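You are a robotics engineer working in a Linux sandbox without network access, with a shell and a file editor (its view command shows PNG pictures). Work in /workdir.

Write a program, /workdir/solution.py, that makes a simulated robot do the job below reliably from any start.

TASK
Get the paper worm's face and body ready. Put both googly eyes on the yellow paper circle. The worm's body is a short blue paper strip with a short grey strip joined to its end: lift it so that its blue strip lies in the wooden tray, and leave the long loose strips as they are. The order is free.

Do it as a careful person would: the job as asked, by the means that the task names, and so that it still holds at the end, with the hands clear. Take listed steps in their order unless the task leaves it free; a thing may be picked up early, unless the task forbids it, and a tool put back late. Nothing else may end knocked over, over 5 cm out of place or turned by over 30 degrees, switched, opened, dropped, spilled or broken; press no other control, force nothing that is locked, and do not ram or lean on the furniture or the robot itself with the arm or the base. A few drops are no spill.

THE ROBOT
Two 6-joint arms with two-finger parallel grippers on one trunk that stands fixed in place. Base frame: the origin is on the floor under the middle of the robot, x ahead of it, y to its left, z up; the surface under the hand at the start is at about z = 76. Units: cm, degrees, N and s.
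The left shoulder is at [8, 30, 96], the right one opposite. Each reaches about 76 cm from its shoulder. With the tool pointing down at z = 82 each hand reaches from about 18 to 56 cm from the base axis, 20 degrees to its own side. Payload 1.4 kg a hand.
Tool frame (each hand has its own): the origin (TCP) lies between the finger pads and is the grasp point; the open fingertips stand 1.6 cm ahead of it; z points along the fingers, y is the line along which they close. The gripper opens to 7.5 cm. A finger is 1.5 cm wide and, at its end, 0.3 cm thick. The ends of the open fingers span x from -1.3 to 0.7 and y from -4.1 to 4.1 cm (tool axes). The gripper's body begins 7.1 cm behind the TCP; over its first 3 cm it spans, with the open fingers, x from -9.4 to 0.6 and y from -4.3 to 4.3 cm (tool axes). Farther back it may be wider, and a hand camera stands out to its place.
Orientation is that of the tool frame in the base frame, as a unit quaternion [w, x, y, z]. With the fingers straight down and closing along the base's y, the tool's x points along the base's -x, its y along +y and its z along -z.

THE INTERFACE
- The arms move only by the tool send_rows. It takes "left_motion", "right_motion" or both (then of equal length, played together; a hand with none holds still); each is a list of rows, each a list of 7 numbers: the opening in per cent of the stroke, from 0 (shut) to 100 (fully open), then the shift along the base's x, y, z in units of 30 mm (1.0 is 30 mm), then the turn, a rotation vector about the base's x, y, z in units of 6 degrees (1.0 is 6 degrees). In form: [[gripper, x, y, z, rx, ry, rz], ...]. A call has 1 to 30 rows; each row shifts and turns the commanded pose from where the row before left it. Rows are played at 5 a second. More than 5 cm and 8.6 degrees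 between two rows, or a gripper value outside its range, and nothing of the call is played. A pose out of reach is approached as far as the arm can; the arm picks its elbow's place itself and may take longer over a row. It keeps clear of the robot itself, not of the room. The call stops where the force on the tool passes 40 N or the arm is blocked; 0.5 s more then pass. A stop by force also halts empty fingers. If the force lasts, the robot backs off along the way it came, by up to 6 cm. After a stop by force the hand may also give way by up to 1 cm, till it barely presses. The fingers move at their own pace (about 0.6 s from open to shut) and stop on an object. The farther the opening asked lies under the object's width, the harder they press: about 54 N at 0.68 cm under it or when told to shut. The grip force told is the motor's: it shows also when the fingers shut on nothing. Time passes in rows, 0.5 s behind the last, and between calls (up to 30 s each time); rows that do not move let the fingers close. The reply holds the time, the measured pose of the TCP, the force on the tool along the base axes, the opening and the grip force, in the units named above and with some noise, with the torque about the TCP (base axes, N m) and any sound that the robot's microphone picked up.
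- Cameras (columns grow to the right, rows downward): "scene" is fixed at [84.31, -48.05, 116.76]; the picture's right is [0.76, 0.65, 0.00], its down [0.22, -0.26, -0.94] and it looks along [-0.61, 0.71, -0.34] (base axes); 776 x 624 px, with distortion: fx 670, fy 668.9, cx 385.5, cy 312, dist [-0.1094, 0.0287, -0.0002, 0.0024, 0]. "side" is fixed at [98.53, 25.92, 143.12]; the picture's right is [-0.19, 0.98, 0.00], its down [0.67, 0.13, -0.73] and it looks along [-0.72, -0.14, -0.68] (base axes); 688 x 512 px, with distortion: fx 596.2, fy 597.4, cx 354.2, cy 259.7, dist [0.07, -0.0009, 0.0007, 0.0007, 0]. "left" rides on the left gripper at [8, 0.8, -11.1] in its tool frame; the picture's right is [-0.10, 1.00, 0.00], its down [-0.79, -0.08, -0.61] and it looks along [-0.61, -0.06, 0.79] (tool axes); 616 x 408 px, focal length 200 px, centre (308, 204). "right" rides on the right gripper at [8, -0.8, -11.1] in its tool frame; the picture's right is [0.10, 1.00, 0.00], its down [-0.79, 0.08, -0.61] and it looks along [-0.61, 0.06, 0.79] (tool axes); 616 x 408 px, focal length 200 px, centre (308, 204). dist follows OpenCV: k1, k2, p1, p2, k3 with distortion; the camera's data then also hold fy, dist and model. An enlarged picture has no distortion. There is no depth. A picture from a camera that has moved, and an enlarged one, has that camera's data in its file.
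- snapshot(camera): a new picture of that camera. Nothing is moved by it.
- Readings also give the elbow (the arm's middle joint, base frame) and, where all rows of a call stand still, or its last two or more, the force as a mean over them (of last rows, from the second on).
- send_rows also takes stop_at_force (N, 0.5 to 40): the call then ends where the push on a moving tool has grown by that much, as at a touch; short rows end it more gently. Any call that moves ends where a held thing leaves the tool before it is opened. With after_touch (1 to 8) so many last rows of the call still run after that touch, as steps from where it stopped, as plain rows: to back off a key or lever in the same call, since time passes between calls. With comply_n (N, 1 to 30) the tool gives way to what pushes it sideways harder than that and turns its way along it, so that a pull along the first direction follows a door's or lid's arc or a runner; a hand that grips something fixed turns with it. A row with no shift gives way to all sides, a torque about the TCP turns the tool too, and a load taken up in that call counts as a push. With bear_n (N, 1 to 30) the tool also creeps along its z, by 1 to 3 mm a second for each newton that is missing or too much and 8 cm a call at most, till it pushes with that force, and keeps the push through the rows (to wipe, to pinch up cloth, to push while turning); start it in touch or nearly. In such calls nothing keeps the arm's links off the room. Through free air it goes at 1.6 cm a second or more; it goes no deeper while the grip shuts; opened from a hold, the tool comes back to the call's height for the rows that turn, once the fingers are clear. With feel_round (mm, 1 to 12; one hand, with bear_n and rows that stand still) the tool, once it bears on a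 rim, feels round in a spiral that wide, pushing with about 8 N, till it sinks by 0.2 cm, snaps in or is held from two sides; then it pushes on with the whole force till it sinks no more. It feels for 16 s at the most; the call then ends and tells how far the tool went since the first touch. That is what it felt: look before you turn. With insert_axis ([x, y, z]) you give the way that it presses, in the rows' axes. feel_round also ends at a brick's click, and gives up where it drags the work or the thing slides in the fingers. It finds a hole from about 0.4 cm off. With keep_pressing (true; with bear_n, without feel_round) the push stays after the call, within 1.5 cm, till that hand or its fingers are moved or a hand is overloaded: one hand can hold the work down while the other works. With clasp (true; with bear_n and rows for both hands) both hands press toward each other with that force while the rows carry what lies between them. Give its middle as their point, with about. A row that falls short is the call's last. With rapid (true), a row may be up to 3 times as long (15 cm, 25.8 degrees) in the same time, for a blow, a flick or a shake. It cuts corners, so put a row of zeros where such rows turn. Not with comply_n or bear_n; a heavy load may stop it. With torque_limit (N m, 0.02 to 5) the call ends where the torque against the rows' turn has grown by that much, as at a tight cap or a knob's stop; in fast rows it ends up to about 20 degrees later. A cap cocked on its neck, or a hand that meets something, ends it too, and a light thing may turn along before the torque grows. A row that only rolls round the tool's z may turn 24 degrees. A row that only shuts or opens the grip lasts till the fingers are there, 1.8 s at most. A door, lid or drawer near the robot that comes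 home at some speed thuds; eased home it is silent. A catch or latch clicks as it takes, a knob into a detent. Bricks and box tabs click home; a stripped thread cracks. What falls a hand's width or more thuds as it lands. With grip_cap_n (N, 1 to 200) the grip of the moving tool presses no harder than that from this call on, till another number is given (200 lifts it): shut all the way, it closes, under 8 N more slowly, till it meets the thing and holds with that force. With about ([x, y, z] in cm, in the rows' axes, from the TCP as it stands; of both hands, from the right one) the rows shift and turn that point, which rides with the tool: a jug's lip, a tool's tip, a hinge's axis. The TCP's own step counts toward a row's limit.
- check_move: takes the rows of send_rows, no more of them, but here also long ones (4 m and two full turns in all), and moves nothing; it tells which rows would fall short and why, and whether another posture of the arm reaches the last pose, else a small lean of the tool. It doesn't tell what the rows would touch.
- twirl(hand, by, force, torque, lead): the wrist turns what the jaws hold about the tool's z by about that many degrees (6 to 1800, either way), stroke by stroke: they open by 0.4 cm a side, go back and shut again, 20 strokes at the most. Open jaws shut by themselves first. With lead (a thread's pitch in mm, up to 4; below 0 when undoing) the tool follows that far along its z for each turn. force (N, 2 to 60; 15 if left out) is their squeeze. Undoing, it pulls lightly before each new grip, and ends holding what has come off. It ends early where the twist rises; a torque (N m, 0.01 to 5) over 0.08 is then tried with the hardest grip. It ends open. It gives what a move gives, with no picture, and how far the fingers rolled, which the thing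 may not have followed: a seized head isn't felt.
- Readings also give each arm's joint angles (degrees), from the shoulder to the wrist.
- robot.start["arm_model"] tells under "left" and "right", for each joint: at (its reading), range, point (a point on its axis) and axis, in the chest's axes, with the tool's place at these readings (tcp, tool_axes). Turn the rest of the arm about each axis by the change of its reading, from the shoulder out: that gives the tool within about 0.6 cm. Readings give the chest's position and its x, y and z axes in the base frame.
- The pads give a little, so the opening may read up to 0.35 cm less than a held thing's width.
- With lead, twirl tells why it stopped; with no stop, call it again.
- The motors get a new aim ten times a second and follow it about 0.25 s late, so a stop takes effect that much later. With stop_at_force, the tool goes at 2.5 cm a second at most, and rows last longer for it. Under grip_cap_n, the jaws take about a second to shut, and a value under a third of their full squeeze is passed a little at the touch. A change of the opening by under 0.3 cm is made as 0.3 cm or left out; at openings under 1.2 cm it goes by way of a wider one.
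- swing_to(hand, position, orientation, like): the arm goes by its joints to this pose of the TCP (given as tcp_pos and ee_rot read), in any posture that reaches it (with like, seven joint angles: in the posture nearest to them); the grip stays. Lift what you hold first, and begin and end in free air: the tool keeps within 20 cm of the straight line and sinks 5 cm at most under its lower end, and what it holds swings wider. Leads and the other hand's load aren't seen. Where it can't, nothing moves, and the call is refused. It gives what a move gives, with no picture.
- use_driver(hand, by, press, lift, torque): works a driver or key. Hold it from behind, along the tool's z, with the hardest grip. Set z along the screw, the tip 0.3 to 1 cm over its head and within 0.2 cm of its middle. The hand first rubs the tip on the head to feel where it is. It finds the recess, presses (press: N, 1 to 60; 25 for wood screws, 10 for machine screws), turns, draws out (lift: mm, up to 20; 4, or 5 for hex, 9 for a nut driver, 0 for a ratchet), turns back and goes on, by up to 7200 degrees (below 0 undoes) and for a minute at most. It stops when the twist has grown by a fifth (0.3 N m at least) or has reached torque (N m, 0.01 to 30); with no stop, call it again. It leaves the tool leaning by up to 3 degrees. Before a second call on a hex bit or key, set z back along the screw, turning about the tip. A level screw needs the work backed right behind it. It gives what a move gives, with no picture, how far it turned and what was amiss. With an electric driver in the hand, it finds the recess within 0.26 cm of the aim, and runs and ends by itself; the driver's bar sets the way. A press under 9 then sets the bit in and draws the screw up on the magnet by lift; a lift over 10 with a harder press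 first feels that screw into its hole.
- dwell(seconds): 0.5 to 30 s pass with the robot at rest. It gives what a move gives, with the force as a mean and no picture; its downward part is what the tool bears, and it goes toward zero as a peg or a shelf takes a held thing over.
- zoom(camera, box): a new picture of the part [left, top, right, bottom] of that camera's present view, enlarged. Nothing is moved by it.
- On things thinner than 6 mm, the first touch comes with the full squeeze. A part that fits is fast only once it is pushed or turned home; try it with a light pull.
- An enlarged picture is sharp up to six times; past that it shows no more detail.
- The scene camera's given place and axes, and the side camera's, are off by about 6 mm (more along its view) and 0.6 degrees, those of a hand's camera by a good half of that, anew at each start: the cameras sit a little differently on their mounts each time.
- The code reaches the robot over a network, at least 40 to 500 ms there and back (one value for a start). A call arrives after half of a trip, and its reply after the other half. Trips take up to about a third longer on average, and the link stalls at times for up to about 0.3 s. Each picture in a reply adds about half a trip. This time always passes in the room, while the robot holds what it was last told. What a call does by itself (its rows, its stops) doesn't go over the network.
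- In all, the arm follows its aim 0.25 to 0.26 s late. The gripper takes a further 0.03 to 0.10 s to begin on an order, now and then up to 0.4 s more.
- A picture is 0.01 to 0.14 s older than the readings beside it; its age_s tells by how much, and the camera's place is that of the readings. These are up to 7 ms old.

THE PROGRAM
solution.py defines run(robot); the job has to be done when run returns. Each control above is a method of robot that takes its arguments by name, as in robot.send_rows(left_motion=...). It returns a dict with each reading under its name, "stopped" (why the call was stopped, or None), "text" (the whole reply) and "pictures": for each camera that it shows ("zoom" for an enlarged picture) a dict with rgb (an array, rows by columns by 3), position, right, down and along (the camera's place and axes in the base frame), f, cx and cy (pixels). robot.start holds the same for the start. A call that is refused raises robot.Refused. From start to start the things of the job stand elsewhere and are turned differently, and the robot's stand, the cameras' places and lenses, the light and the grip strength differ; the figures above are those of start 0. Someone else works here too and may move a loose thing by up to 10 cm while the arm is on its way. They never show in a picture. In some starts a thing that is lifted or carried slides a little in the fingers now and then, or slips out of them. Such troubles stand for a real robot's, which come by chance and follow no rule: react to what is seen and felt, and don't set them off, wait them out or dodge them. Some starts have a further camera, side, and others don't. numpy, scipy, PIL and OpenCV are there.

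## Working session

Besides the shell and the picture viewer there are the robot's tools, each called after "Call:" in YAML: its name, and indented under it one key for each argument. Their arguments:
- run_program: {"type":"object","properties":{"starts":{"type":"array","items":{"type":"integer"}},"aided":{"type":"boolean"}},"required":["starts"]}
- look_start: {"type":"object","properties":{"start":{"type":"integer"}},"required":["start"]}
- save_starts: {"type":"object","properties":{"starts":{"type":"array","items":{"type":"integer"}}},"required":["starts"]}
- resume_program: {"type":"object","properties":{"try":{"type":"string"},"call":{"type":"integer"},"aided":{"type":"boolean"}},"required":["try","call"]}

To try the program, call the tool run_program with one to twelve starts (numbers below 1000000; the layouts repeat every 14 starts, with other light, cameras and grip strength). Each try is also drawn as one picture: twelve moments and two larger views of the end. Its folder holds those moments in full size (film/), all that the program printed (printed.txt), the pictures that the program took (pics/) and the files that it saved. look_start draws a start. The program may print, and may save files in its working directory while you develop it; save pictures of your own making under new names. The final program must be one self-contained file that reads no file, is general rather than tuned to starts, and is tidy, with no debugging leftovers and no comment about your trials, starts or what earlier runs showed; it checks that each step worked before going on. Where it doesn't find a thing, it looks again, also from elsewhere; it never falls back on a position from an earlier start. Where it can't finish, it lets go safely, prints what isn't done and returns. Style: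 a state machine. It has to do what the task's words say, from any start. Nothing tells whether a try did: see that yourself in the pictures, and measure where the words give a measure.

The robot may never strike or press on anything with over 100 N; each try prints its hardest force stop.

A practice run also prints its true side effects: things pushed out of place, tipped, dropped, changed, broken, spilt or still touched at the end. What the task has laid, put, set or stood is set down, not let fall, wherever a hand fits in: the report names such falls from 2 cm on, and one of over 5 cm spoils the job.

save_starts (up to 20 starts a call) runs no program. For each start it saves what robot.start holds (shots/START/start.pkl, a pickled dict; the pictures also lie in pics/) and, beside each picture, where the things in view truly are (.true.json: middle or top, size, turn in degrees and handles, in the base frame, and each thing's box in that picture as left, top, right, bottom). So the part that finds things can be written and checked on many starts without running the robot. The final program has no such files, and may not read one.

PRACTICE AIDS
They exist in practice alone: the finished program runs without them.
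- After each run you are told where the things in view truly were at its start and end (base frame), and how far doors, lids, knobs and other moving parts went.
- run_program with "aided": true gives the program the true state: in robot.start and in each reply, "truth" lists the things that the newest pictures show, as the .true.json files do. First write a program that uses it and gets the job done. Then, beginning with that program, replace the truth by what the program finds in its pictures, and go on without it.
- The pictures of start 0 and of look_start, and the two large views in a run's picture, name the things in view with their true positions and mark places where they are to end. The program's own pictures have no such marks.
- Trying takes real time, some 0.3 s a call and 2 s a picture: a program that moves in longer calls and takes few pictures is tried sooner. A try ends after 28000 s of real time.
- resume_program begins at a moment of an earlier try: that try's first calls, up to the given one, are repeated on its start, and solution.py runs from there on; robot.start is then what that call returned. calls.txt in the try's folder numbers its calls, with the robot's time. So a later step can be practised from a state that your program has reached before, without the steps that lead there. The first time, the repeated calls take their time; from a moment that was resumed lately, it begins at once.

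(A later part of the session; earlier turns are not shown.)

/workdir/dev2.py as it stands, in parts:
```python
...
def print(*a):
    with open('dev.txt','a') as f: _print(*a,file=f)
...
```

```bash
cd /workdir && cat src/g_job.py; cut -c1-260 runs/034_start931640/calls.txt | tail -50; ls runs/034_start931640/film runs/034_start931640/pics
```

```text
# ---------------------------------------------------------------- the job

class Job:
    """The state machine: each state is a method that returns the next state."""

    MOST_TRIES = {"body": 14, "eyes": 22}
    SEARCH_SPOTS = [(36, 8), (36, 30), (54, 14), (36, -14), (54, 34), (54, -8), (66, 14), (26, 14)]

    def __init__(self, robot):
        self.robot = robot
        self.scene = Scene(robot)
        self.arms = list(self.scene.arms.values())
        self.parked = set()
        self.task = "body"
        self.done = set()
        self.tries = collections.Counter()
        self.pinch = self.eye = None

    @property
    def arm(self):
        return self.arms[0]

    def run(self):
        state = self.begin
        while state is not None:
            try:
                state = state()
            except (Setback, self.robot.Refused) as setback:
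                print(f"Setback in {state.__name__}: {setback}")
                state = {self.recover: self.choose, self.finish: None}.get(state, self.recover)
        for task, words in (("body", "the body's blue strip is not seen to lie in the tray"),
                            ("eyes", "the eyes are not both seen to lie on the circle")):
            if task not in self.done:
                print(f"Not done: {words}.")

    # ---- steps that several states share

    def park(self, arm):
        if arm.side not in self.parked:
            arm.travel(np.array([30.0, arm.base[1], TABLE_Z + 40]), hand_axes(lean=40))
            self.parked.add(arm.side)

    def use(self, arm):
        """Makes this the first of the arms, and takes the other out of its way."""
        self.arms.sort(key=lambda other: other is not arm)
        self.park(self.arms[1])
        self.parked.discard(arm.side)

    def look(self):
        return self.scene.look(self.arm.side)

    def look_at(self, points, pinch_axes=None):
        """Takes a picture of these points with a hand's camera."""
        misses = self.tries[self.task, "missed"]
        arm, position, axes = plan_look(self.arms, points, misses, pinch_axes)
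        self.use(arm)
        arm.opening = EYE_OPENING
        arm.travel(position, axes)
        return self.look()

    def look_at_tray(self):
        return self.look_at(at_height(tray_corners(self.scene.tray, -1.0), TRAY_RIM_Z))

    def fixed_views(self):
        return (self.scene.look(camera) for camera in self.scene.fixed_cameras)

    def confirm(self, name, view):
        """Whether the tray or circle is seen now, in this view or else by a fixed camera."""
        return any(name in each.confirmed for each in itertools.chain([view], self.fixed_views()))

    def note(self, view):
        """Notes the loose things in a view, and names all that it shows."""
        if self.scene.tray is None:
            return view.confirmed
        seen = self.scene.note_eyes(view)
        found = {"body"} if self.scene.note_body(view) else set()
        return view.confirmed | found | ({"eyes"} if seen and len(self.scene.eyes) == 2 else set())

    def search(self, *names):
        """Looks over the table, from one place after another, till these things have been seen."""
        self.tries[self.task, "missed"] += 1
        missing = set(names)
        squares = (ring(np.array(spot, float), 11.0) for spot in self.SEARCH_SPOTS)
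        for view in itertools.chain(self.fixed_views(), map(self.look_at, squares)):
            missing -= self.note(view)
            if not missing:
                return
        self.tries[self.task] += 4
        raise Setback(f"not found: {', '.join(sorted(missing))}")

    # ---- states

    def begin(self):
        """Takes in the first pictures, and gets the spare arm out of the way."""
        pictures = self.robot.start["pictures"]
        views = [self.scene.take_in(camera, pictures[camera])
                 for camera in self.scene.fixed_cameras + ["right", "left"]]
        for view in views:
            self.note(view)
        self.use(self.arm)
        return self.choose

    def choose(self):
        """Stays with the task in hand till it is seen to be done or its tries are used up."""
        for task in (self.task, "body", "eyes"):
            if task not in self.done and self.tries[task] < self.MOST_TRIES[task]:
                self.task = task
                self.tries[task] += 1
                return self.inspect_body if task == "body" else self.inspect_face
        return self.finish

    def inspect_body(self):
        """Looks where the body lies, and picks what is to be done with it."""
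        scene = self.scene
        if scene.tray is None:
            self.search("tray")
        view = self.look_at_tray()
        if "tray" not in view.confirmed:
            self.search("tray")
            return self.choose
        if scene.body is None:
            self.search("body")
        if not scene.note_body(view):
            if scene.body.on_table:
                return self.pinch_body
            if not scene.note_body(self.look_at(scene.body.surroundings(2.5))):
                self.search("body")
                return self.choose
        overhang = beyond_tray(scene.body.edge, scene.tray) + TRAY_WALL
        well_laid = overhang.max() < 0.2 and scene.body.flat
        if well_laid or (self.tries["slides"] >= 2 and overhang.max() < TRAY_WALL):
            self.done.add("body")
            return self.choose
        if scene.body.lies_over(scene.tray, [3.0, 7.0]).all() and self.tries["slides"] < 4:
            return self.slide_body
        if scene.body.lies_over(scene.tray, np.arange(-2.0, 9.0)).any() \
                or (self.tries["pinches"] and overhang.min() < 1.5):
            return self.clear_body
        return self.pinch_body

    def track_body(self):
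        """Looks from close by, and gives how far sideways the strip lies from where it was thought.

        Such a view tells little of where the strip lies lengthways, so that is kept.
        """
        body = self.scene.body
        now = body.followed(self.look())
        if now is None or abs(now.pose[2] - body.pose[2]) > 8:
            raise Setback("the body is not where it was")
        lengthways, sideways = to_local(now.pose, body.pose)
        if abs(lengthways) > 2.5 or abs(sideways) > 2.0:
            raise Setback("the body has moved")
        now.pose[:2] -= lengthways * direction(now.pose[2])
        self.scene.body = now
        return abs(sideways)

    def pinch_body(self):
        """Slides one finger under the blue strip's arch, pinches it and lifts it."""
        scene = self.scene
        self.done.clear()
        self.tries["pinches"] += 1
        pinch = plan_pinch(self.arms, scene.body.pose, scene.tray)
        if pinch is None:
            return self.clear_body
        self.use(pinch.arm)
        view = self.look_at(scene.body.surroundings(1.0), pinch.pose(scene.body.pose, 0.0)[1])
        body = scene.note_body(view) or scene.body.followed(view)
        if body is None:
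            self.search("body")
            return self.choose
        scene.body = body
        pinch = self.pinch = plan_pinch(self.arms, body.pose, scene.tray)
        if pinch is None:
            return self.clear_body
        arm = pinch.arm
        self.use(arm)
        arm.opening = STRIP_OPENING
        position, axes = pinch.pose(body.pose, Pinch.START)
        arm.travel(position + 3 * UP, axes)
        self.track_body()
        for _ in range(3):
            position, axes = pinch.pose(scene.body.pose, Pinch.START)
            if not pinch.fits(position, axes, scene.tray, 0.0):
                return self.clear_body
            if abs(arm.touch_down(position, axes)) > 0.9:
                raise Setback("the finger didn't come down on the table")
            arm.learn_height(position[2])
            if self.track_body() < 0.9:
                break
            arm.move(arm.pose()[0] + 1.5 * UP, axes, pace=0.6)
        else:
            raise Setback("the finger doesn't come to stand beside the body")
        arm.drag(*pinch.pose(scene.body.pose, Pinch.END))
        arm.set_opening(0.0, grip_cap_n=GRIP_FORCE)
        arm.move(*pinch.carried(scene.body.pose, scene.tray), pace=1.0)
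        self.check_body_held()
        return self.lay_body

    def check_body_held(self):
        if self.arm.width < PAPER_WIDTH:
            raise Setback("the fingers hold no paper")

    def lay_body(self):
        """Carries the body over the tray and sets it down from corner to corner."""
        scene, arm, pinch = self.scene, self.arm, self.pinch
        body, stages = scene.body.pose, [pinch.carried]
        if pushes_grey_strip(body, pinch.plan_lay(body, scene.tray)):
            arm.move(*pinch.raised(body, scene.tray), pace=1.5)
            stages.insert(0, pinch.hovering)
        for over in stages:
            for _ in range(3):
                self.check_body_held()
                tray = scene.tray
                goal = pinch.plan_lay(body, tray)
                arm.move(*over(goal, tray), pace=1.5)
                self.confirm("tray", self.look())
                if np.abs(tray_corners(scene.tray) - tray_corners(tray)).max() < 0.8:
                    break
        goal[:2] = scene.tray[:2]
        self.check_body_held()
        arm.settle(*pinch.laid(goal, scene.tray), within=0.2, pace=0.6)
        scene.body = Strip.resting(goal, scene.tray)
        self.tries["slides"] = 0
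        self.release(STRIP_OPENING)
        return self.choose

    def draw_body(self, goals, best_along):
        """Presses on the strip and draws it to the first of these poses that there is room for."""
        scene = self.scene
        self.done.clear()
        for goal in goals:
            with contextlib.suppress(Setback):
                arm, opening, start, end = plan_press(
                    self.arms, scene.body, goal, scene.tray, best_along)
                break
        else:
            raise Setback("there is no room to press on the body")
        self.use(arm)
        arm.opening = opening
        arm.travel(start[0] + 3 * UP, start[1])
        if arm.touch_down(*start) > 0.9:
            raise Setback("the fingers didn't come down on the strip")
        arm.drag(*end)
        scene.body = Strip.resting(goal, scene.tray)
        arm.rise(arm.pose()[0][2] + 1.5, pace=0.5)

    def slide_body(self):
        """Draws a strip that leans on a wall or the rim to the tray's middle."""
        body, tray = self.scene.body.pose, self.scene.tray
        self.tries["slides"] += 1
        slant = wrap(body[2] - tray[2], 180)
        turn = np.copysign(np.clip(abs(slant), 18, 27), slant) - slant
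        change = np.array([*(tray[:2] - body[:2]), turn])
        self.draw_body([body + share * change for share in (1.0, 0.6)], best_along=-1.5)
        self.look_at_tray()
        if np.linalg.norm(self.scene.tray[:2] - tray[:2]) > 2.0:
            self.tries["slides"] += 2
        return self.choose

    def clear_body(self):
        """Draws a strip off the rim or away from the tray, so that it can be pinched."""
        tray = self.scene.tray
        self.tries["pinches"] = 0
        goals = (goal for goal in clearing_goals(self.scene.body, tray)
                 if not Strip.resting(goal, tray).on_table or plan_pinch(self.arms, goal, tray))
        self.draw_body(goals, best_along=6.0)
        return self.choose

    def inspect_face(self):
        """Looks where the eyes lie, and picks the next one to be put on the circle."""
        scene = self.scene
        missing = [name for name in ("tray", "circle") if name not in scene.estimate]
        if missing or len(scene.eyes) < 2:
            self.search(*missing, "eyes")
        view = self.look_at(np.vstack([ring(scene.circle, CIRCLE_RADIUS + 1)]
                                      + [ring(eye, 1.5) for eye in scene.eyes]))
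        seen = scene.note_eyes(view)
        if "circle" not in view.confirmed:
            self.search("circle")
            return self.choose
        offsets = [np.linalg.norm(eye - scene.circle) for eye in scene.eyes]
        overhang = 0.25 if self.tries["nudges"] < 2 else 0.55
        astray = [i for i, offset in enumerate(offsets)
                  if offset + EYE_RADIUS > CIRCLE_RADIUS + overhang]
        if not astray:
            if len(seen) == 2:
                self.done.add("eyes")
            else:
                self.search("eyes")
            return self.choose
        if not self.confirm("tray", view):
            self.look_at_tray()
        nearest = min(astray, key=offsets.__getitem__)
        self.eye = scene.eyes[nearest]
        return self.nudge_eye if offsets[nearest] < CIRCLE_RADIUS + 0.6 else self.grasp_eye

    def other_eyes(self):
        return [eye for eye in self.scene.eyes if np.linalg.norm(eye - self.eye) > 1.0]

    def aim_at_eye(self):
        """Looks again, and gives how far the eye lies from where it was thought to be."""
        seen = self.scene.note_eyes(self.look())
        eye = min(seen, key=lambda place: np.linalg.norm(place - self.eye), default=None)
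        if eye is None or np.linalg.norm(eye - self.eye) > 1.2:
            raise Setback("the eye is not where it was")
        shift, self.eye = at_height(eye - self.eye, 0.0), eye
        return shift

    def stand_by_eye(self, arm, opening, position, axes):
        """Sets the fingertips down in a pose by the eye, steering by sight, and gives its place."""
        self.done.clear()
        self.use(arm)
        arm.opening = opening
        arm.travel(position + 4 * UP, axes)
        position = position + self.aim_at_eye()
        creep = np.zeros(3)
        for _ in range(3):
            if abs(arm.touch_down(position - creep, axes)) > 0.9:
                raise Setback("the fingers didn't come down beside the eye")
            creep = (creep + arm.pose()[0] - position) * [0.7, 0.7, 0.0]
            arm.learn_height(position[2])
            position = position + self.aim_at_eye()
            across, along, _ = np.abs((arm.pose()[0] - position) @ axes)
            if across < 0.35 and along < (0.3 if opening == TIGHT_OPENING else 0.5):
                return position
            arm.move(arm.pose()[0] + UP, axes, pace=0.6)
        raise Setback("the fingers don't come to stand by the eye")

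    def nudge_eye(self):
        """Pushes an eye in from the circle's edge, where closing fingers would crease the paper."""
        scene, others = self.scene, self.other_eyes()
        self.tries.update(nudges=1, eyes=3)
        arm, (position, axes), shift = plan_nudge(
            self.arms, self.eye, others, scene.circle, scene.tray)
        position = self.stand_by_eye(arm, PUSH_OPENING, position, axes)
        arm.drag(position + shift, axes)
        arm.move(position + 0.7 * shift + 2 * UP, axes, pace=0.6)
        return self.choose

    def grasp_eye(self):
        """Sets the fingertips on the table on both sides of the eye, and lifts it a little."""
        scene = self.scene
        arm, opening, (position, axes) = plan_grasp(
            self.arms, self.eye, self.other_eyes(), scene.circle, scene.tray)
        position = self.stand_by_eye(arm, opening, position, axes)
        arm.set_opening(0.0, grip_cap_n=GRIP_FORCE)
        arm.move(position + 1.4 * UP, axes, pace=0.6)
        self.check_eye_held()
        return self.place_eye

    def check_eye_held(self):
        if not EYE_RADIUS < self.arm.width < 2.5 * EYE_RADIUS:
            raise Setback("the fingers hold no eye")

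    def place_eye(self):
        """Carries the eye just above the table and sets it down on the circle."""
        scene, arm, others = self.scene, self.arm, self.other_eyes()
        for _ in range(4):
            circle = scene.circle
            _, spot, (position, axes) = plan_placing(arm, others, circle, scene.tray)
            self.carry(position + 1.4 * UP, axes)
            self.check_eye_held()
            view = self.look()
            if "circle" in view.confirmed or not view.sample(view.yellow, ring(circle, 2.0)).any():
                if not self.confirm("circle", view):
                    raise Setback("the circle is not where it was")
            shift = scene.circle - circle
            others = [other + shift * (np.linalg.norm(other - circle) < CIRCLE_RADIUS)
                      for other in others]
            if np.linalg.norm(shift) < 0.4:
                break
        arm.touch_down(position + at_height(shift, 0.0), axes)
        arm.move(arm.pose()[0] + 0.15 * UP, axes)
        self.check_eye_held()
        scene.eyes = others + [spot]
        self.release(TIGHT_OPENING)
        return self.choose

    def carry(self, position, axes):
        """Goes straight to a pose, or over the rim if the tray is in the way."""
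        arm, tray = self.arm, self.scene.tray
        start, start_axes = arm.pose()
        turn = turn_between(start_axes, axes)
        if min(clearance(start + share * (position - start), turn_matrix(share * turn) @ start_axes,
                         2.0, tray) for share in np.linspace(0.1, 0.9, 9)) < 0.5:
            height = TRAY_RIM_Z + FINGER_REACH + 1.0
            arm.rise(height, pace=1.0)
            arm.move(at_height(position, height), axes, pace=1.5)
        arm.move(position, axes, pace=1.5)

    def release(self, opening):
        """Opens the fingers and draws them back along themselves."""
        arm = self.arm
        arm.set_opening(opening)
        position, axes = arm.pose()
        arm.move(position - 2.5 * axes[:, 2], axes, pace=0.6)

    def recover(self):
        """Sets down whatever is held, and takes the hand up to look again."""
        arm, tray = self.arm, self.scene.tray
        if arm.opening == 0.0:
            position, axes = arm.pose()
            if arm.width >= PAPER_WIDTH:
                tip = position + FINGER_REACH * axes[:, 2]
                room = tip[2] - surface_height(tip, tray) - (1.4 if self.task == "body" else 0.15)
                drop = 0.0
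                while drop < room \
                        and clearance(position - drop * UP, axes, TIGHT_OPENING, tray) > 0.3:
                    drop += 0.1
                arm.settle(position - drop * UP, axes, within=0.2, pace=0.6)
            self.release(TIGHT_OPENING)
        arm.rise(TRAVEL_Z, pace=1.5)
        if self.task == "body":
            for view in self.fixed_views():
                self.note(view)
        return self.choose

    def finish(self):
        """Takes both hands clear of the table."""
        for arm in self.arms:
            arm.opening = max(arm.opening, EYE_OPENING)
            self.park(arm)


def run(robot):
    Job(robot).run()
18 33.2 s send_rows
19 36.3 s send_rows
20 42.2 s send_rows
21 42.4 s snapshot
22 46.0 s send_rows
23 46.1 s snapshot
24 48.9 s send_rows
25 50.7 s send_rows
26 53.0 s send_rows
27 54.3 s send_rows
28 58.3 s send_rows
29 58.4 s snapshot
30 62.5 s send_rows
31 62.6 s snapshot
32 62.9 s snapshot
33 65.4 s send_rows
34 66.7 s send_rows
35 66.8 s snapshot
36 68.1 s send_rows
37 69.1 s send_rows
38 71.5 s send_rows
39 71.7 s snapshot
40 75.0 s send_rows
41 76.8 s send_rows
42 79.4 s send_rows
43 81.3 s send_rows
44 83.5 s send_rows
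45 85.3 s send_rows
46 88.0 s send_rows
47 88.1 s snapshot
48 88.4 s snapshot
49 91.0 s send_rows
50 92.2 s send_rows
51 92.4 s snapshot
52 93.9 s send_rows
53 96.3 s send_rows
54 96.5 s snapshot
55 99.5 s send_rows
56 100.7 s send_rows
57 103.6 s send_rows
58 103.7 s snapshot
59 105.5 s send_rows
60 107.4 s send_rows
61 109.6 s send_rows
62 111.5 s send_rows
63 112.7 s send_rows
64 112.9 s snapshot
65 116.7 s send_rows
66 116.8 s snapshot
67 119.4 s send_rows
runs/034_start931640/film:
00_0s.png
01_13s.png
02_25s.png
03_31s.png
04_42s.png
05_54s.png
06_68s.png
07_81s.png
08_94s.png
09_99s.png
10_111s.png
11_120s.png

runs/034_start931640/pics:
000_left.json
000_left.png
000_right.json
000_right.png
000_scene.json
000_scene.png
000_side.json
000_side.png
004_left.json
004_left.png
007_left.json
007_left.png
011_left.json
011_left.png
016_left.json
016_left.png
028_left.json
028_left.png
030_left.json
030_left.png
038_left.json
038_left.png
041_left.json
041_left.png
042_side.json
042_side.png
045_left.json
045_left.png
050_left.json
050_left.png
061_left.json
061_left.png
062_side.json
062_side.png
065_left.json
065_left.png
069_left.json
069_left.png
074_left.json
074_left.png
082_left.json
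082_left.png
084_left.json
084_left.png
```

View /workdir/runs/034_start931640/film.png

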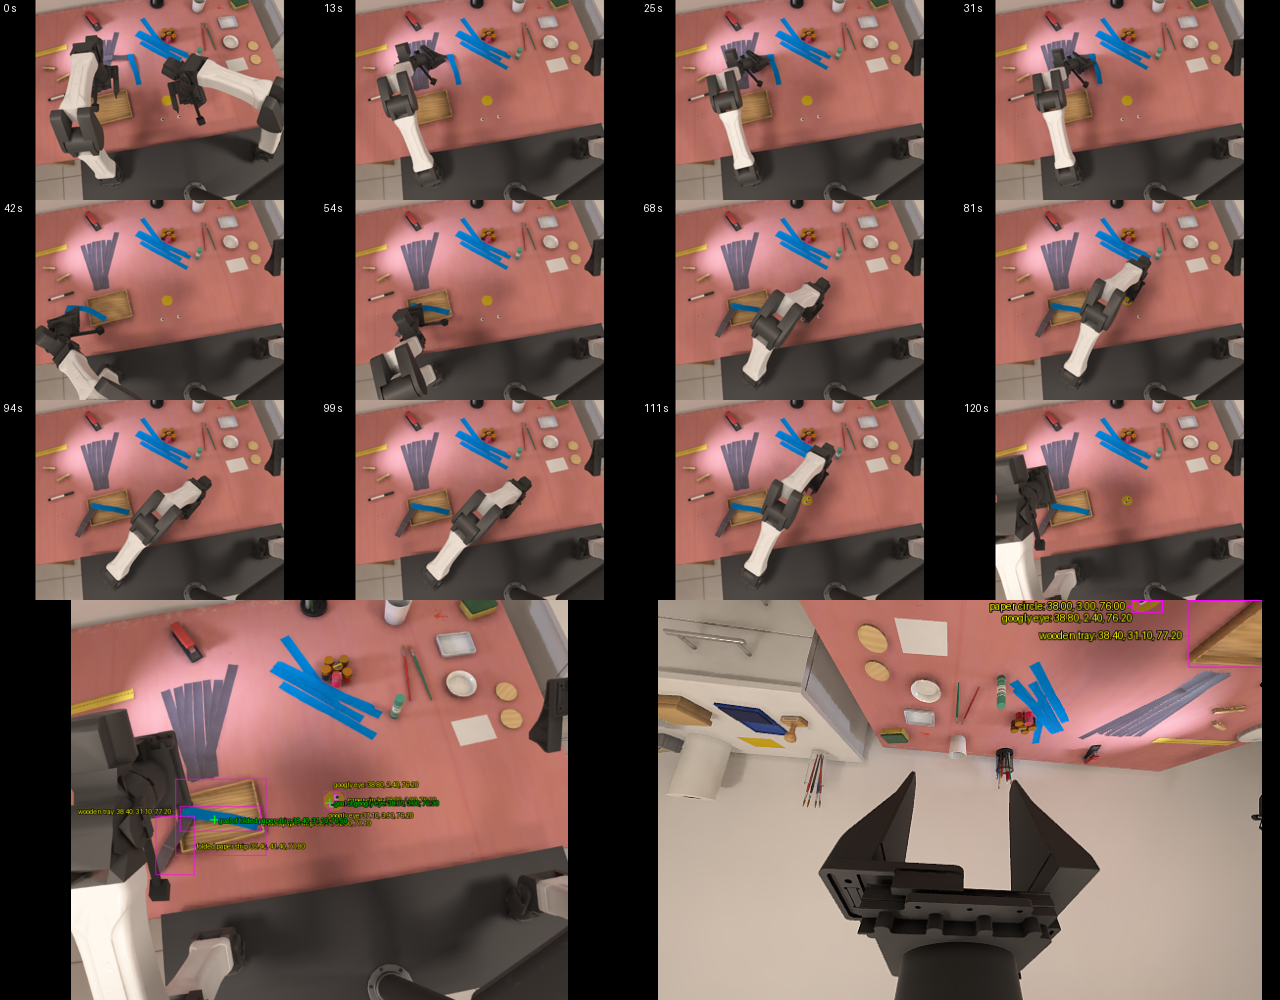

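```bash
cd /workdir && python3 - <<'E'
from PIL import Image, ImageDraw
import glob,os
ds=sorted(glob.glob('runs/034_start*'))
ims=[]
for d in ds:
    f=sorted(glob.glob(d+'/film/*.png'))[-1]
    im=Image.open(f).convert('RGB'); print(d,im.size)
    w,h=im.size
    im=im.crop((int(.02*w),int(.08*h),int(.72*w),int(.80*h))).resize((520,430),Image.LANCZOS)
    ImageDraw.Draw(im).text((4,4),d[-6:],fill='white')
    ims.append(im)
for k in range(2):
    M=Image.new('RGB',(520*3,430*2))
    for i,im in enumerate(ims[6*k:6*k+6]): M.paste(im,(520*(i%3),430*(i//3)))
    M.save(f'/tmp/end034_{k}.png')
ims=[]
for d in ds:
    f=sorted(glob.glob(d+'/pics/*_left.png')+glob.glob(d+'/pics/*_right.png'),key=lambda p:os.path.basename(p))[-1]
    im=Image.open(f).convert('RGB')
    ImageDraw.Draw(im).text((4,4),d[-6:]+' '+os.path.basename(f),fill='white')
    ims.append(im.resize((462,306),Image.LANCZOS))
M=Image.new('RGB',(462*3,306*4))
for i,im in enumerate(ims): M.paste(im,(462*(i%3),306*(i//3)))
M.save('/tmp/hand034.png')
d='runs/034_start931640/pics/'
M=Image.new('RGB',(616*3,408*3))
for i,n in enumerate(['041','045','050','061','065','069','074','082','084']):
    im=Image.open(d+n+'_left.png').convert('RGB');ImageDraw.Draw(im).text((4,4),n,fill='white');M.paste(im,(616*(i%3),408*(i//3)))
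M.save('/tmp/slip931640.png')
E
```

```text
runs/034_start310014 (640, 400)
runs/034_start310015 (640, 400)
runs/034_start477134 (640, 400)
runs/034_start588209 (640, 400)
runs/034_start651012 (640, 400)
runs/034_start702358 (640, 400)
runs/034_start739191 (640, 400)
runs/034_start811777 (640, 400)
runs/034_start864203 (640, 400)
runs/034_start905546 (640, 400)
runs/034_start931640 (640, 400)
runs/034_start978425 (640, 400)
```

View /tmp/end034_0.png

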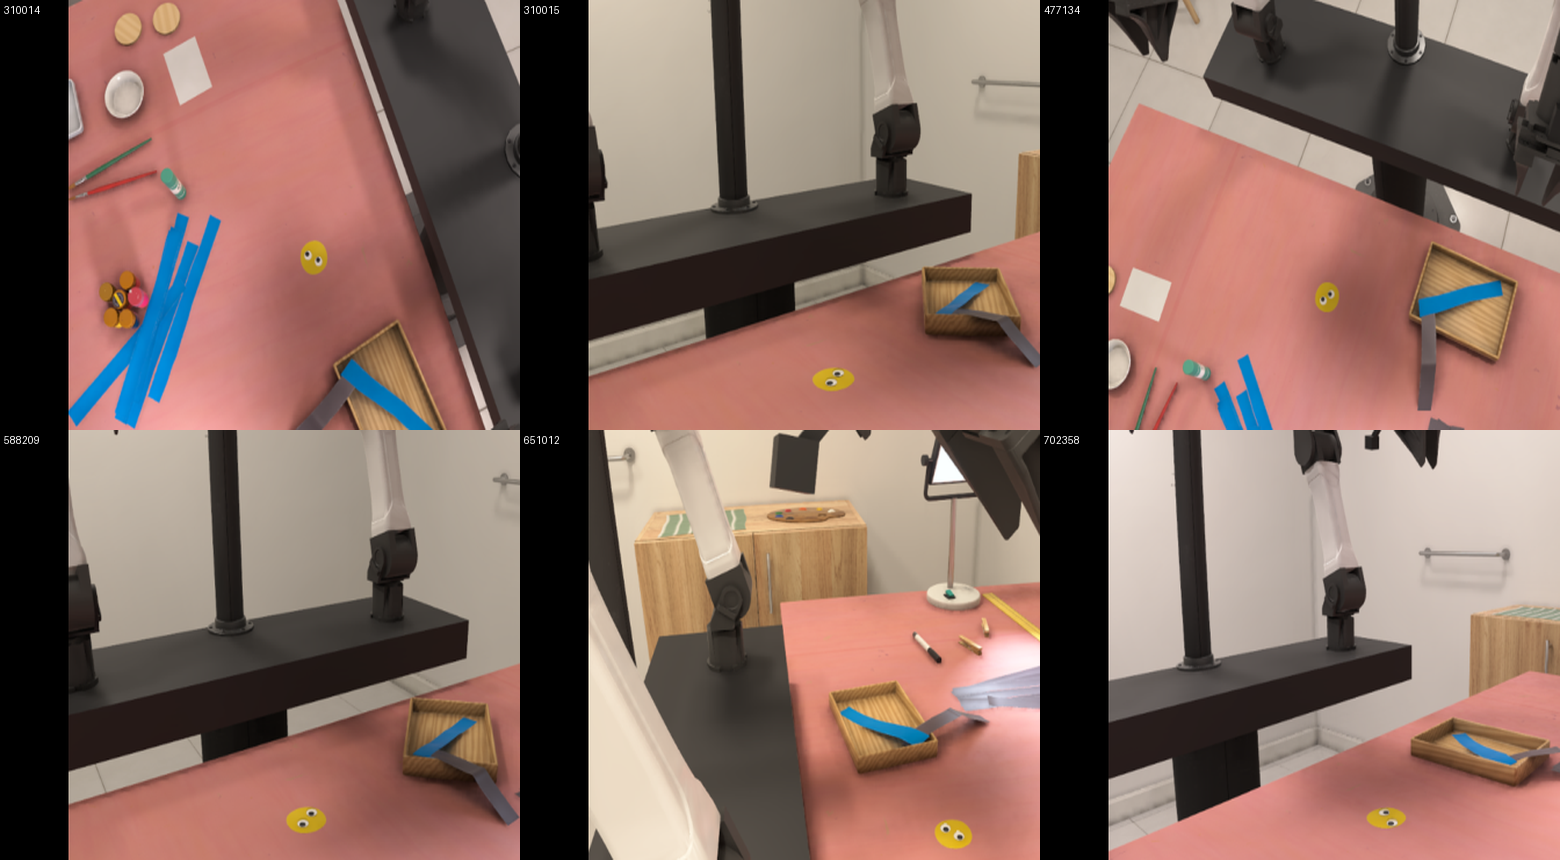

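View /tmp/end034_1.png

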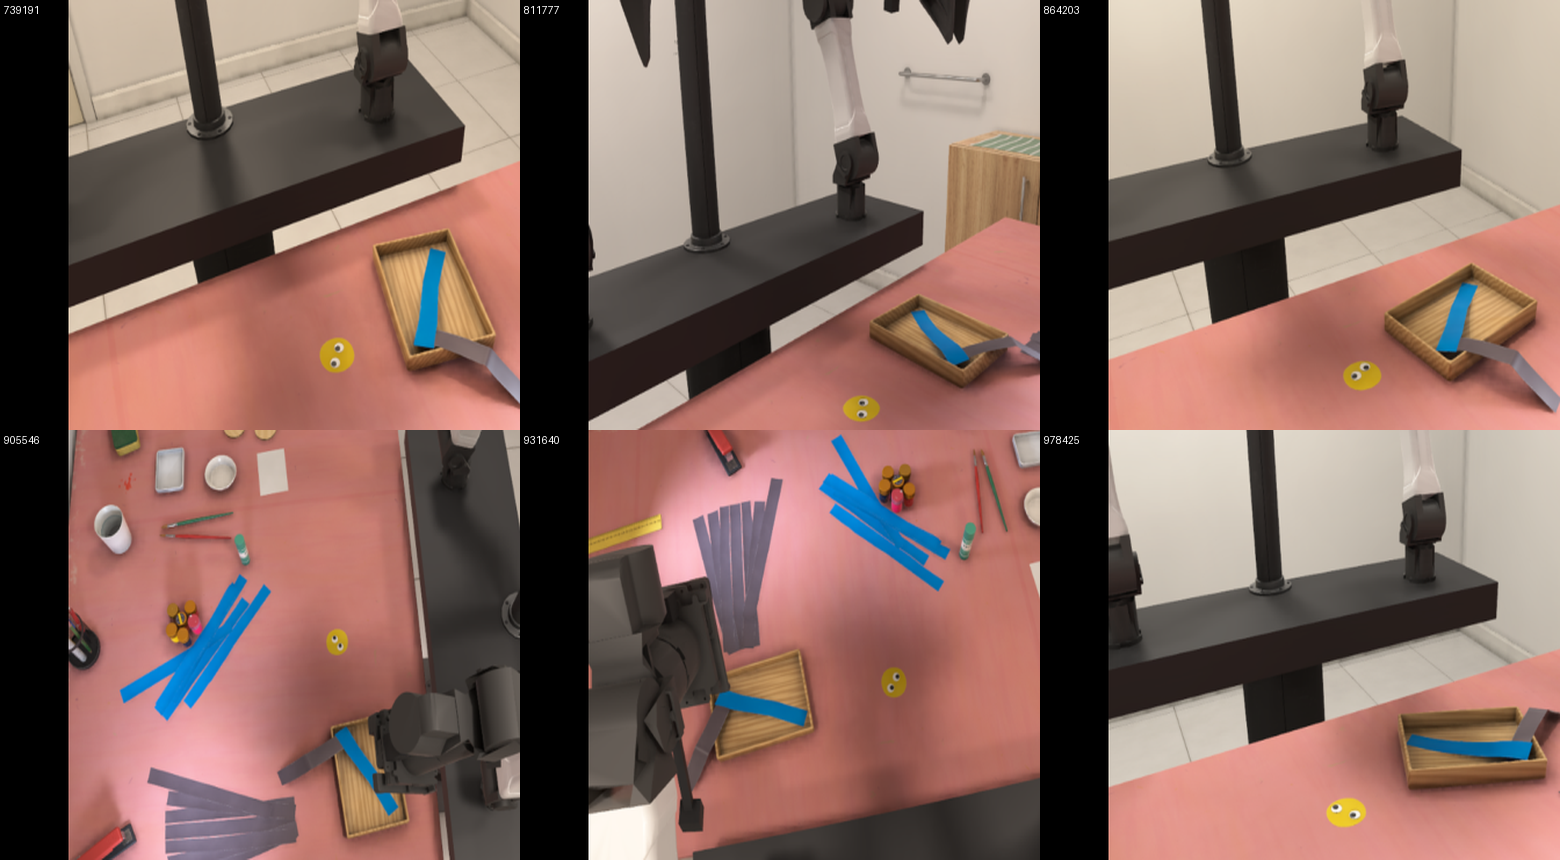

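View /tmp/hand034.png

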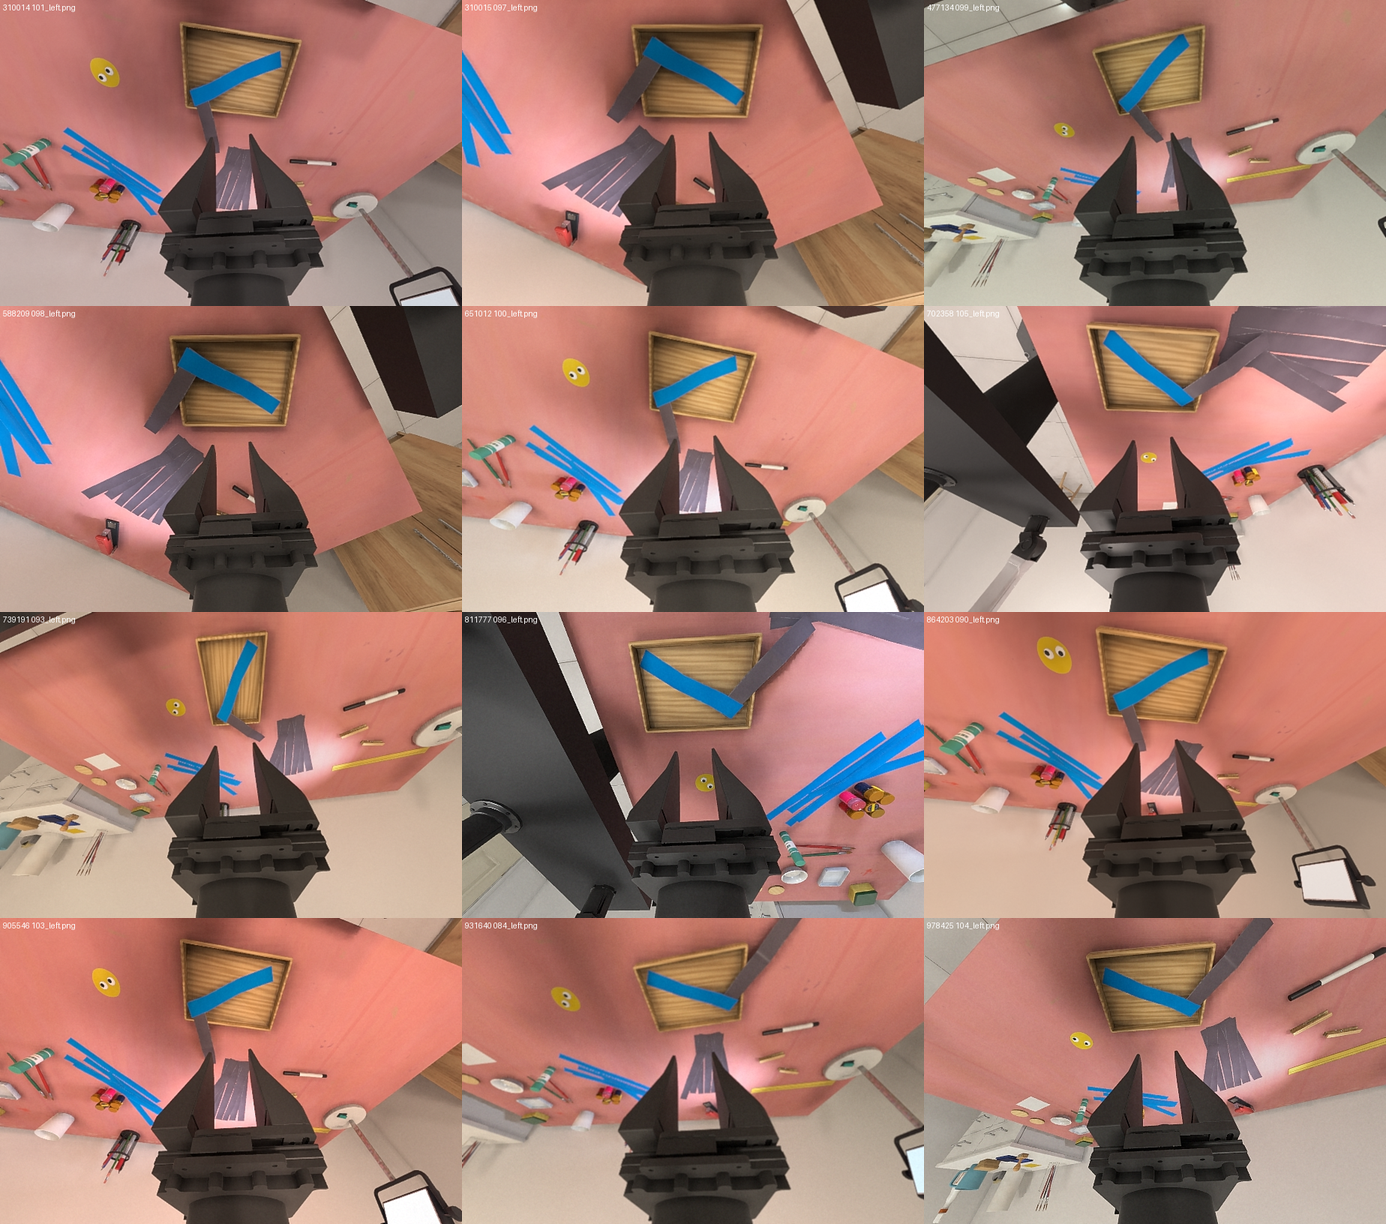

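View /tmp/slip931640.png

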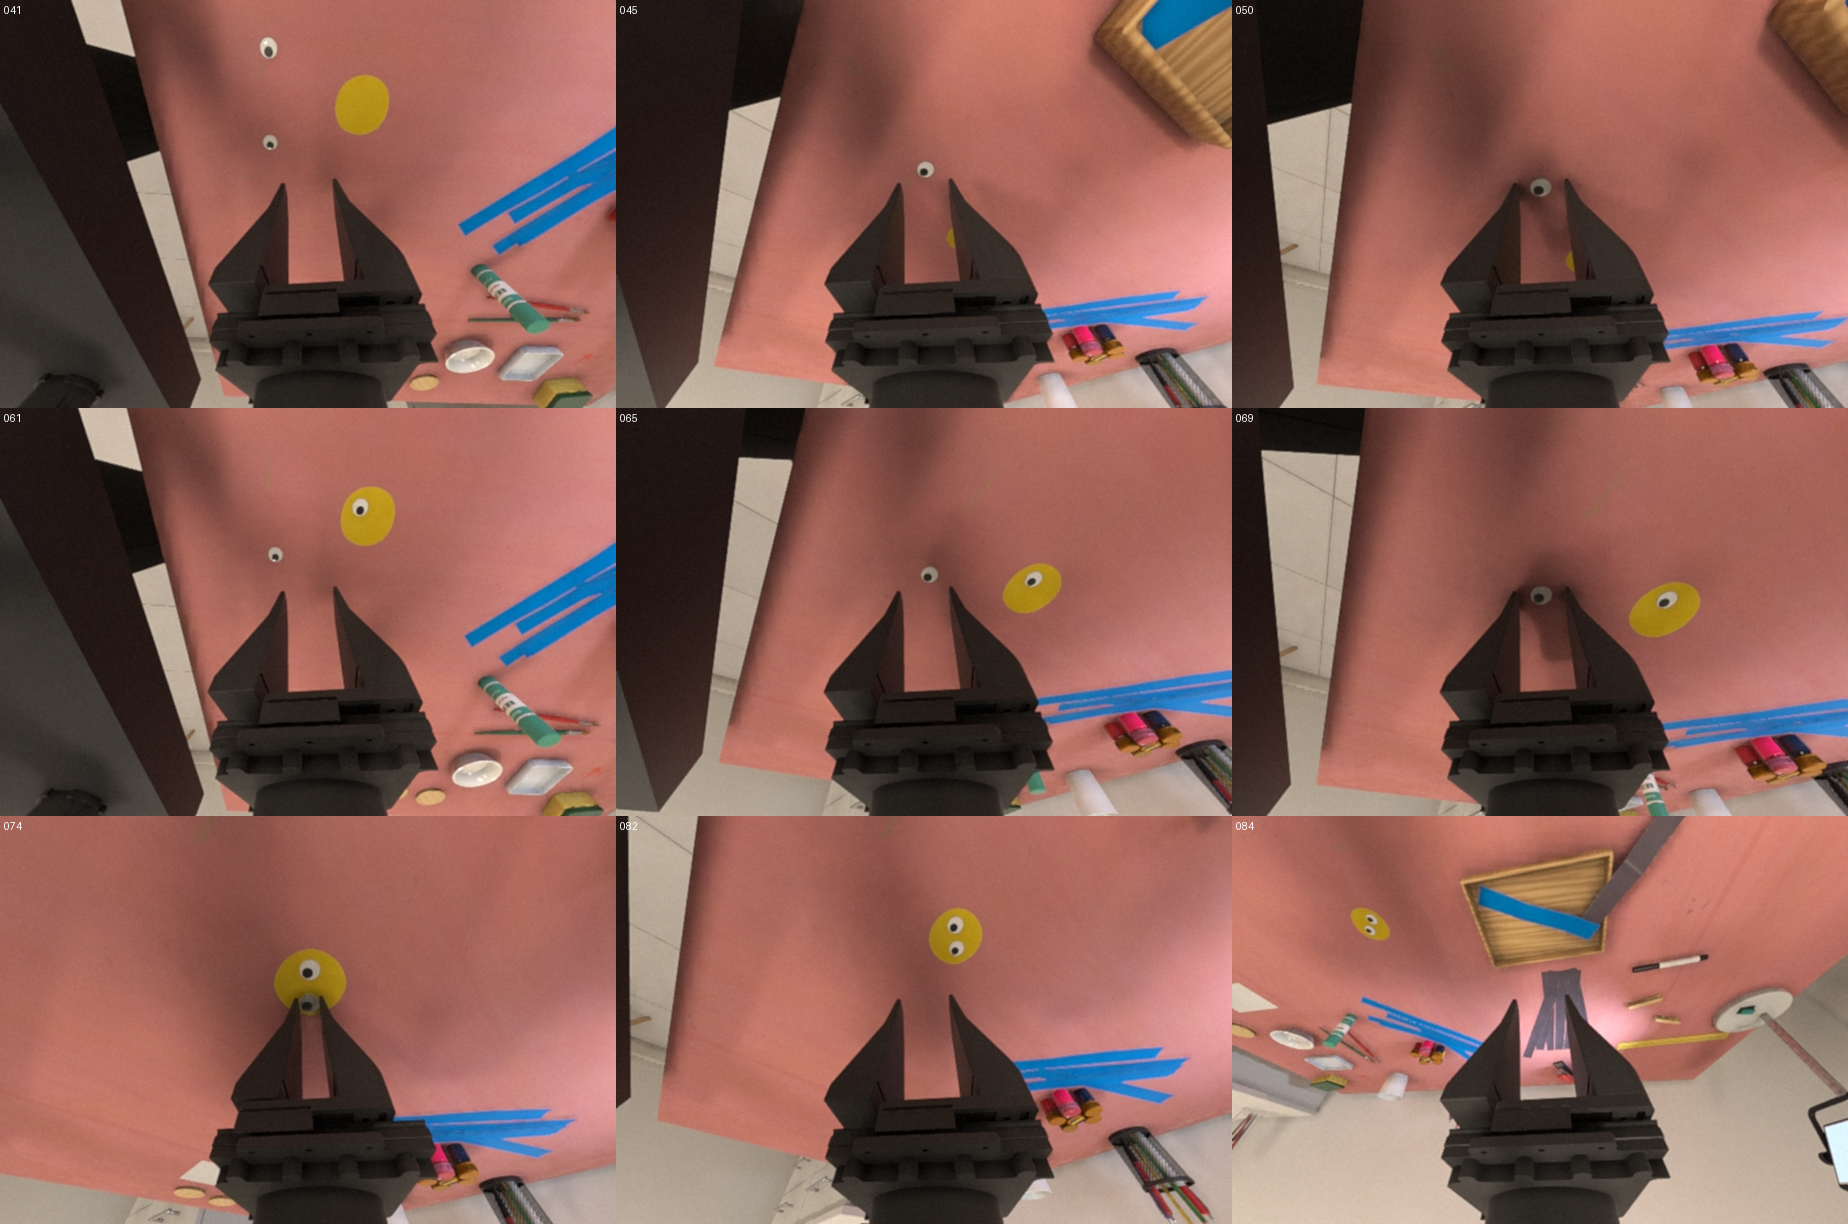

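```bash
cd /workdir && python3 - <<'E'
from PIL import Image, ImageDraw
import glob,os
fs=sorted(glob.glob('runs/034_start864203/pics/*_left.png'))[-10:-1]
M=Image.new('RGB',(616*3,408*3))
for i,f in enumerate(fs):
    im=Image.open(f).convert('RGB');ImageDraw.Draw(im).text((4,4),os.path.basename(f),fill='white');M.paste(im,(616*(i%3),408*(i//3)))
M.save('/tmp/slip864203.png')
E
cmp solution.py runs/034_start864203/solution.py && cmp solution.py runs/033_start310002/solution.py && echo "tested file == final file"
grep -n -E "open\(|truth|pickle|imwrite|imread|np\.load|np\.save|TODO|debug" solution.py; grep -n "^import\|^from" solution.py; grep -n "print(" solution.py; python3 -m pyflakes solution.py 2>&1 | head
```

```text
tested file == final file
9:import collections
10:import contextlib
11:import itertools
13:import cv2
14:import numpy as np
15:from scipy.optimize import least_squares
16:from scipy.spatial.transform import Rotation
1223:                print(f"Setback in {state.__name__}: {setback}")
1228:                print(f"Not done: {words}.")
python3.13: No module named pyflakes
```

View /tmp/slip864203.png

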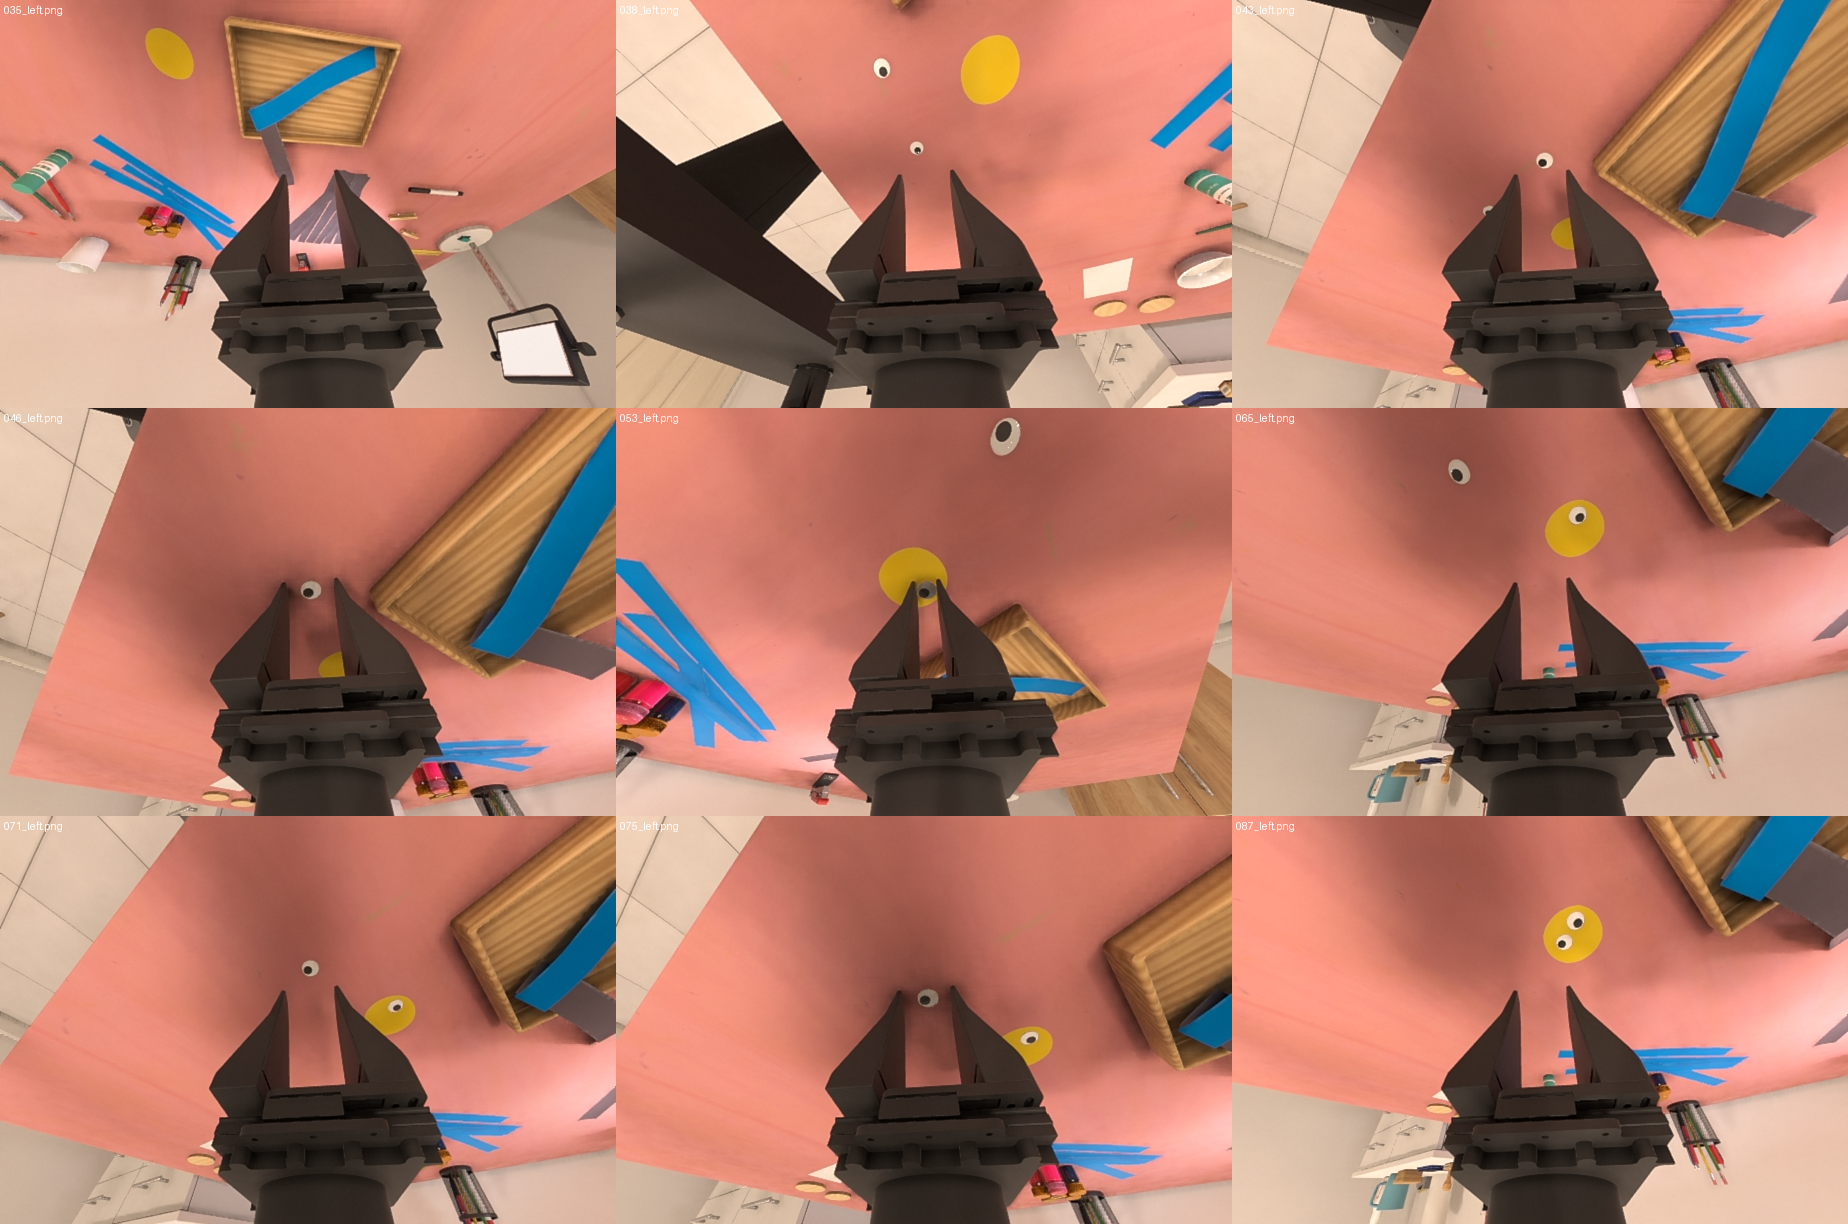

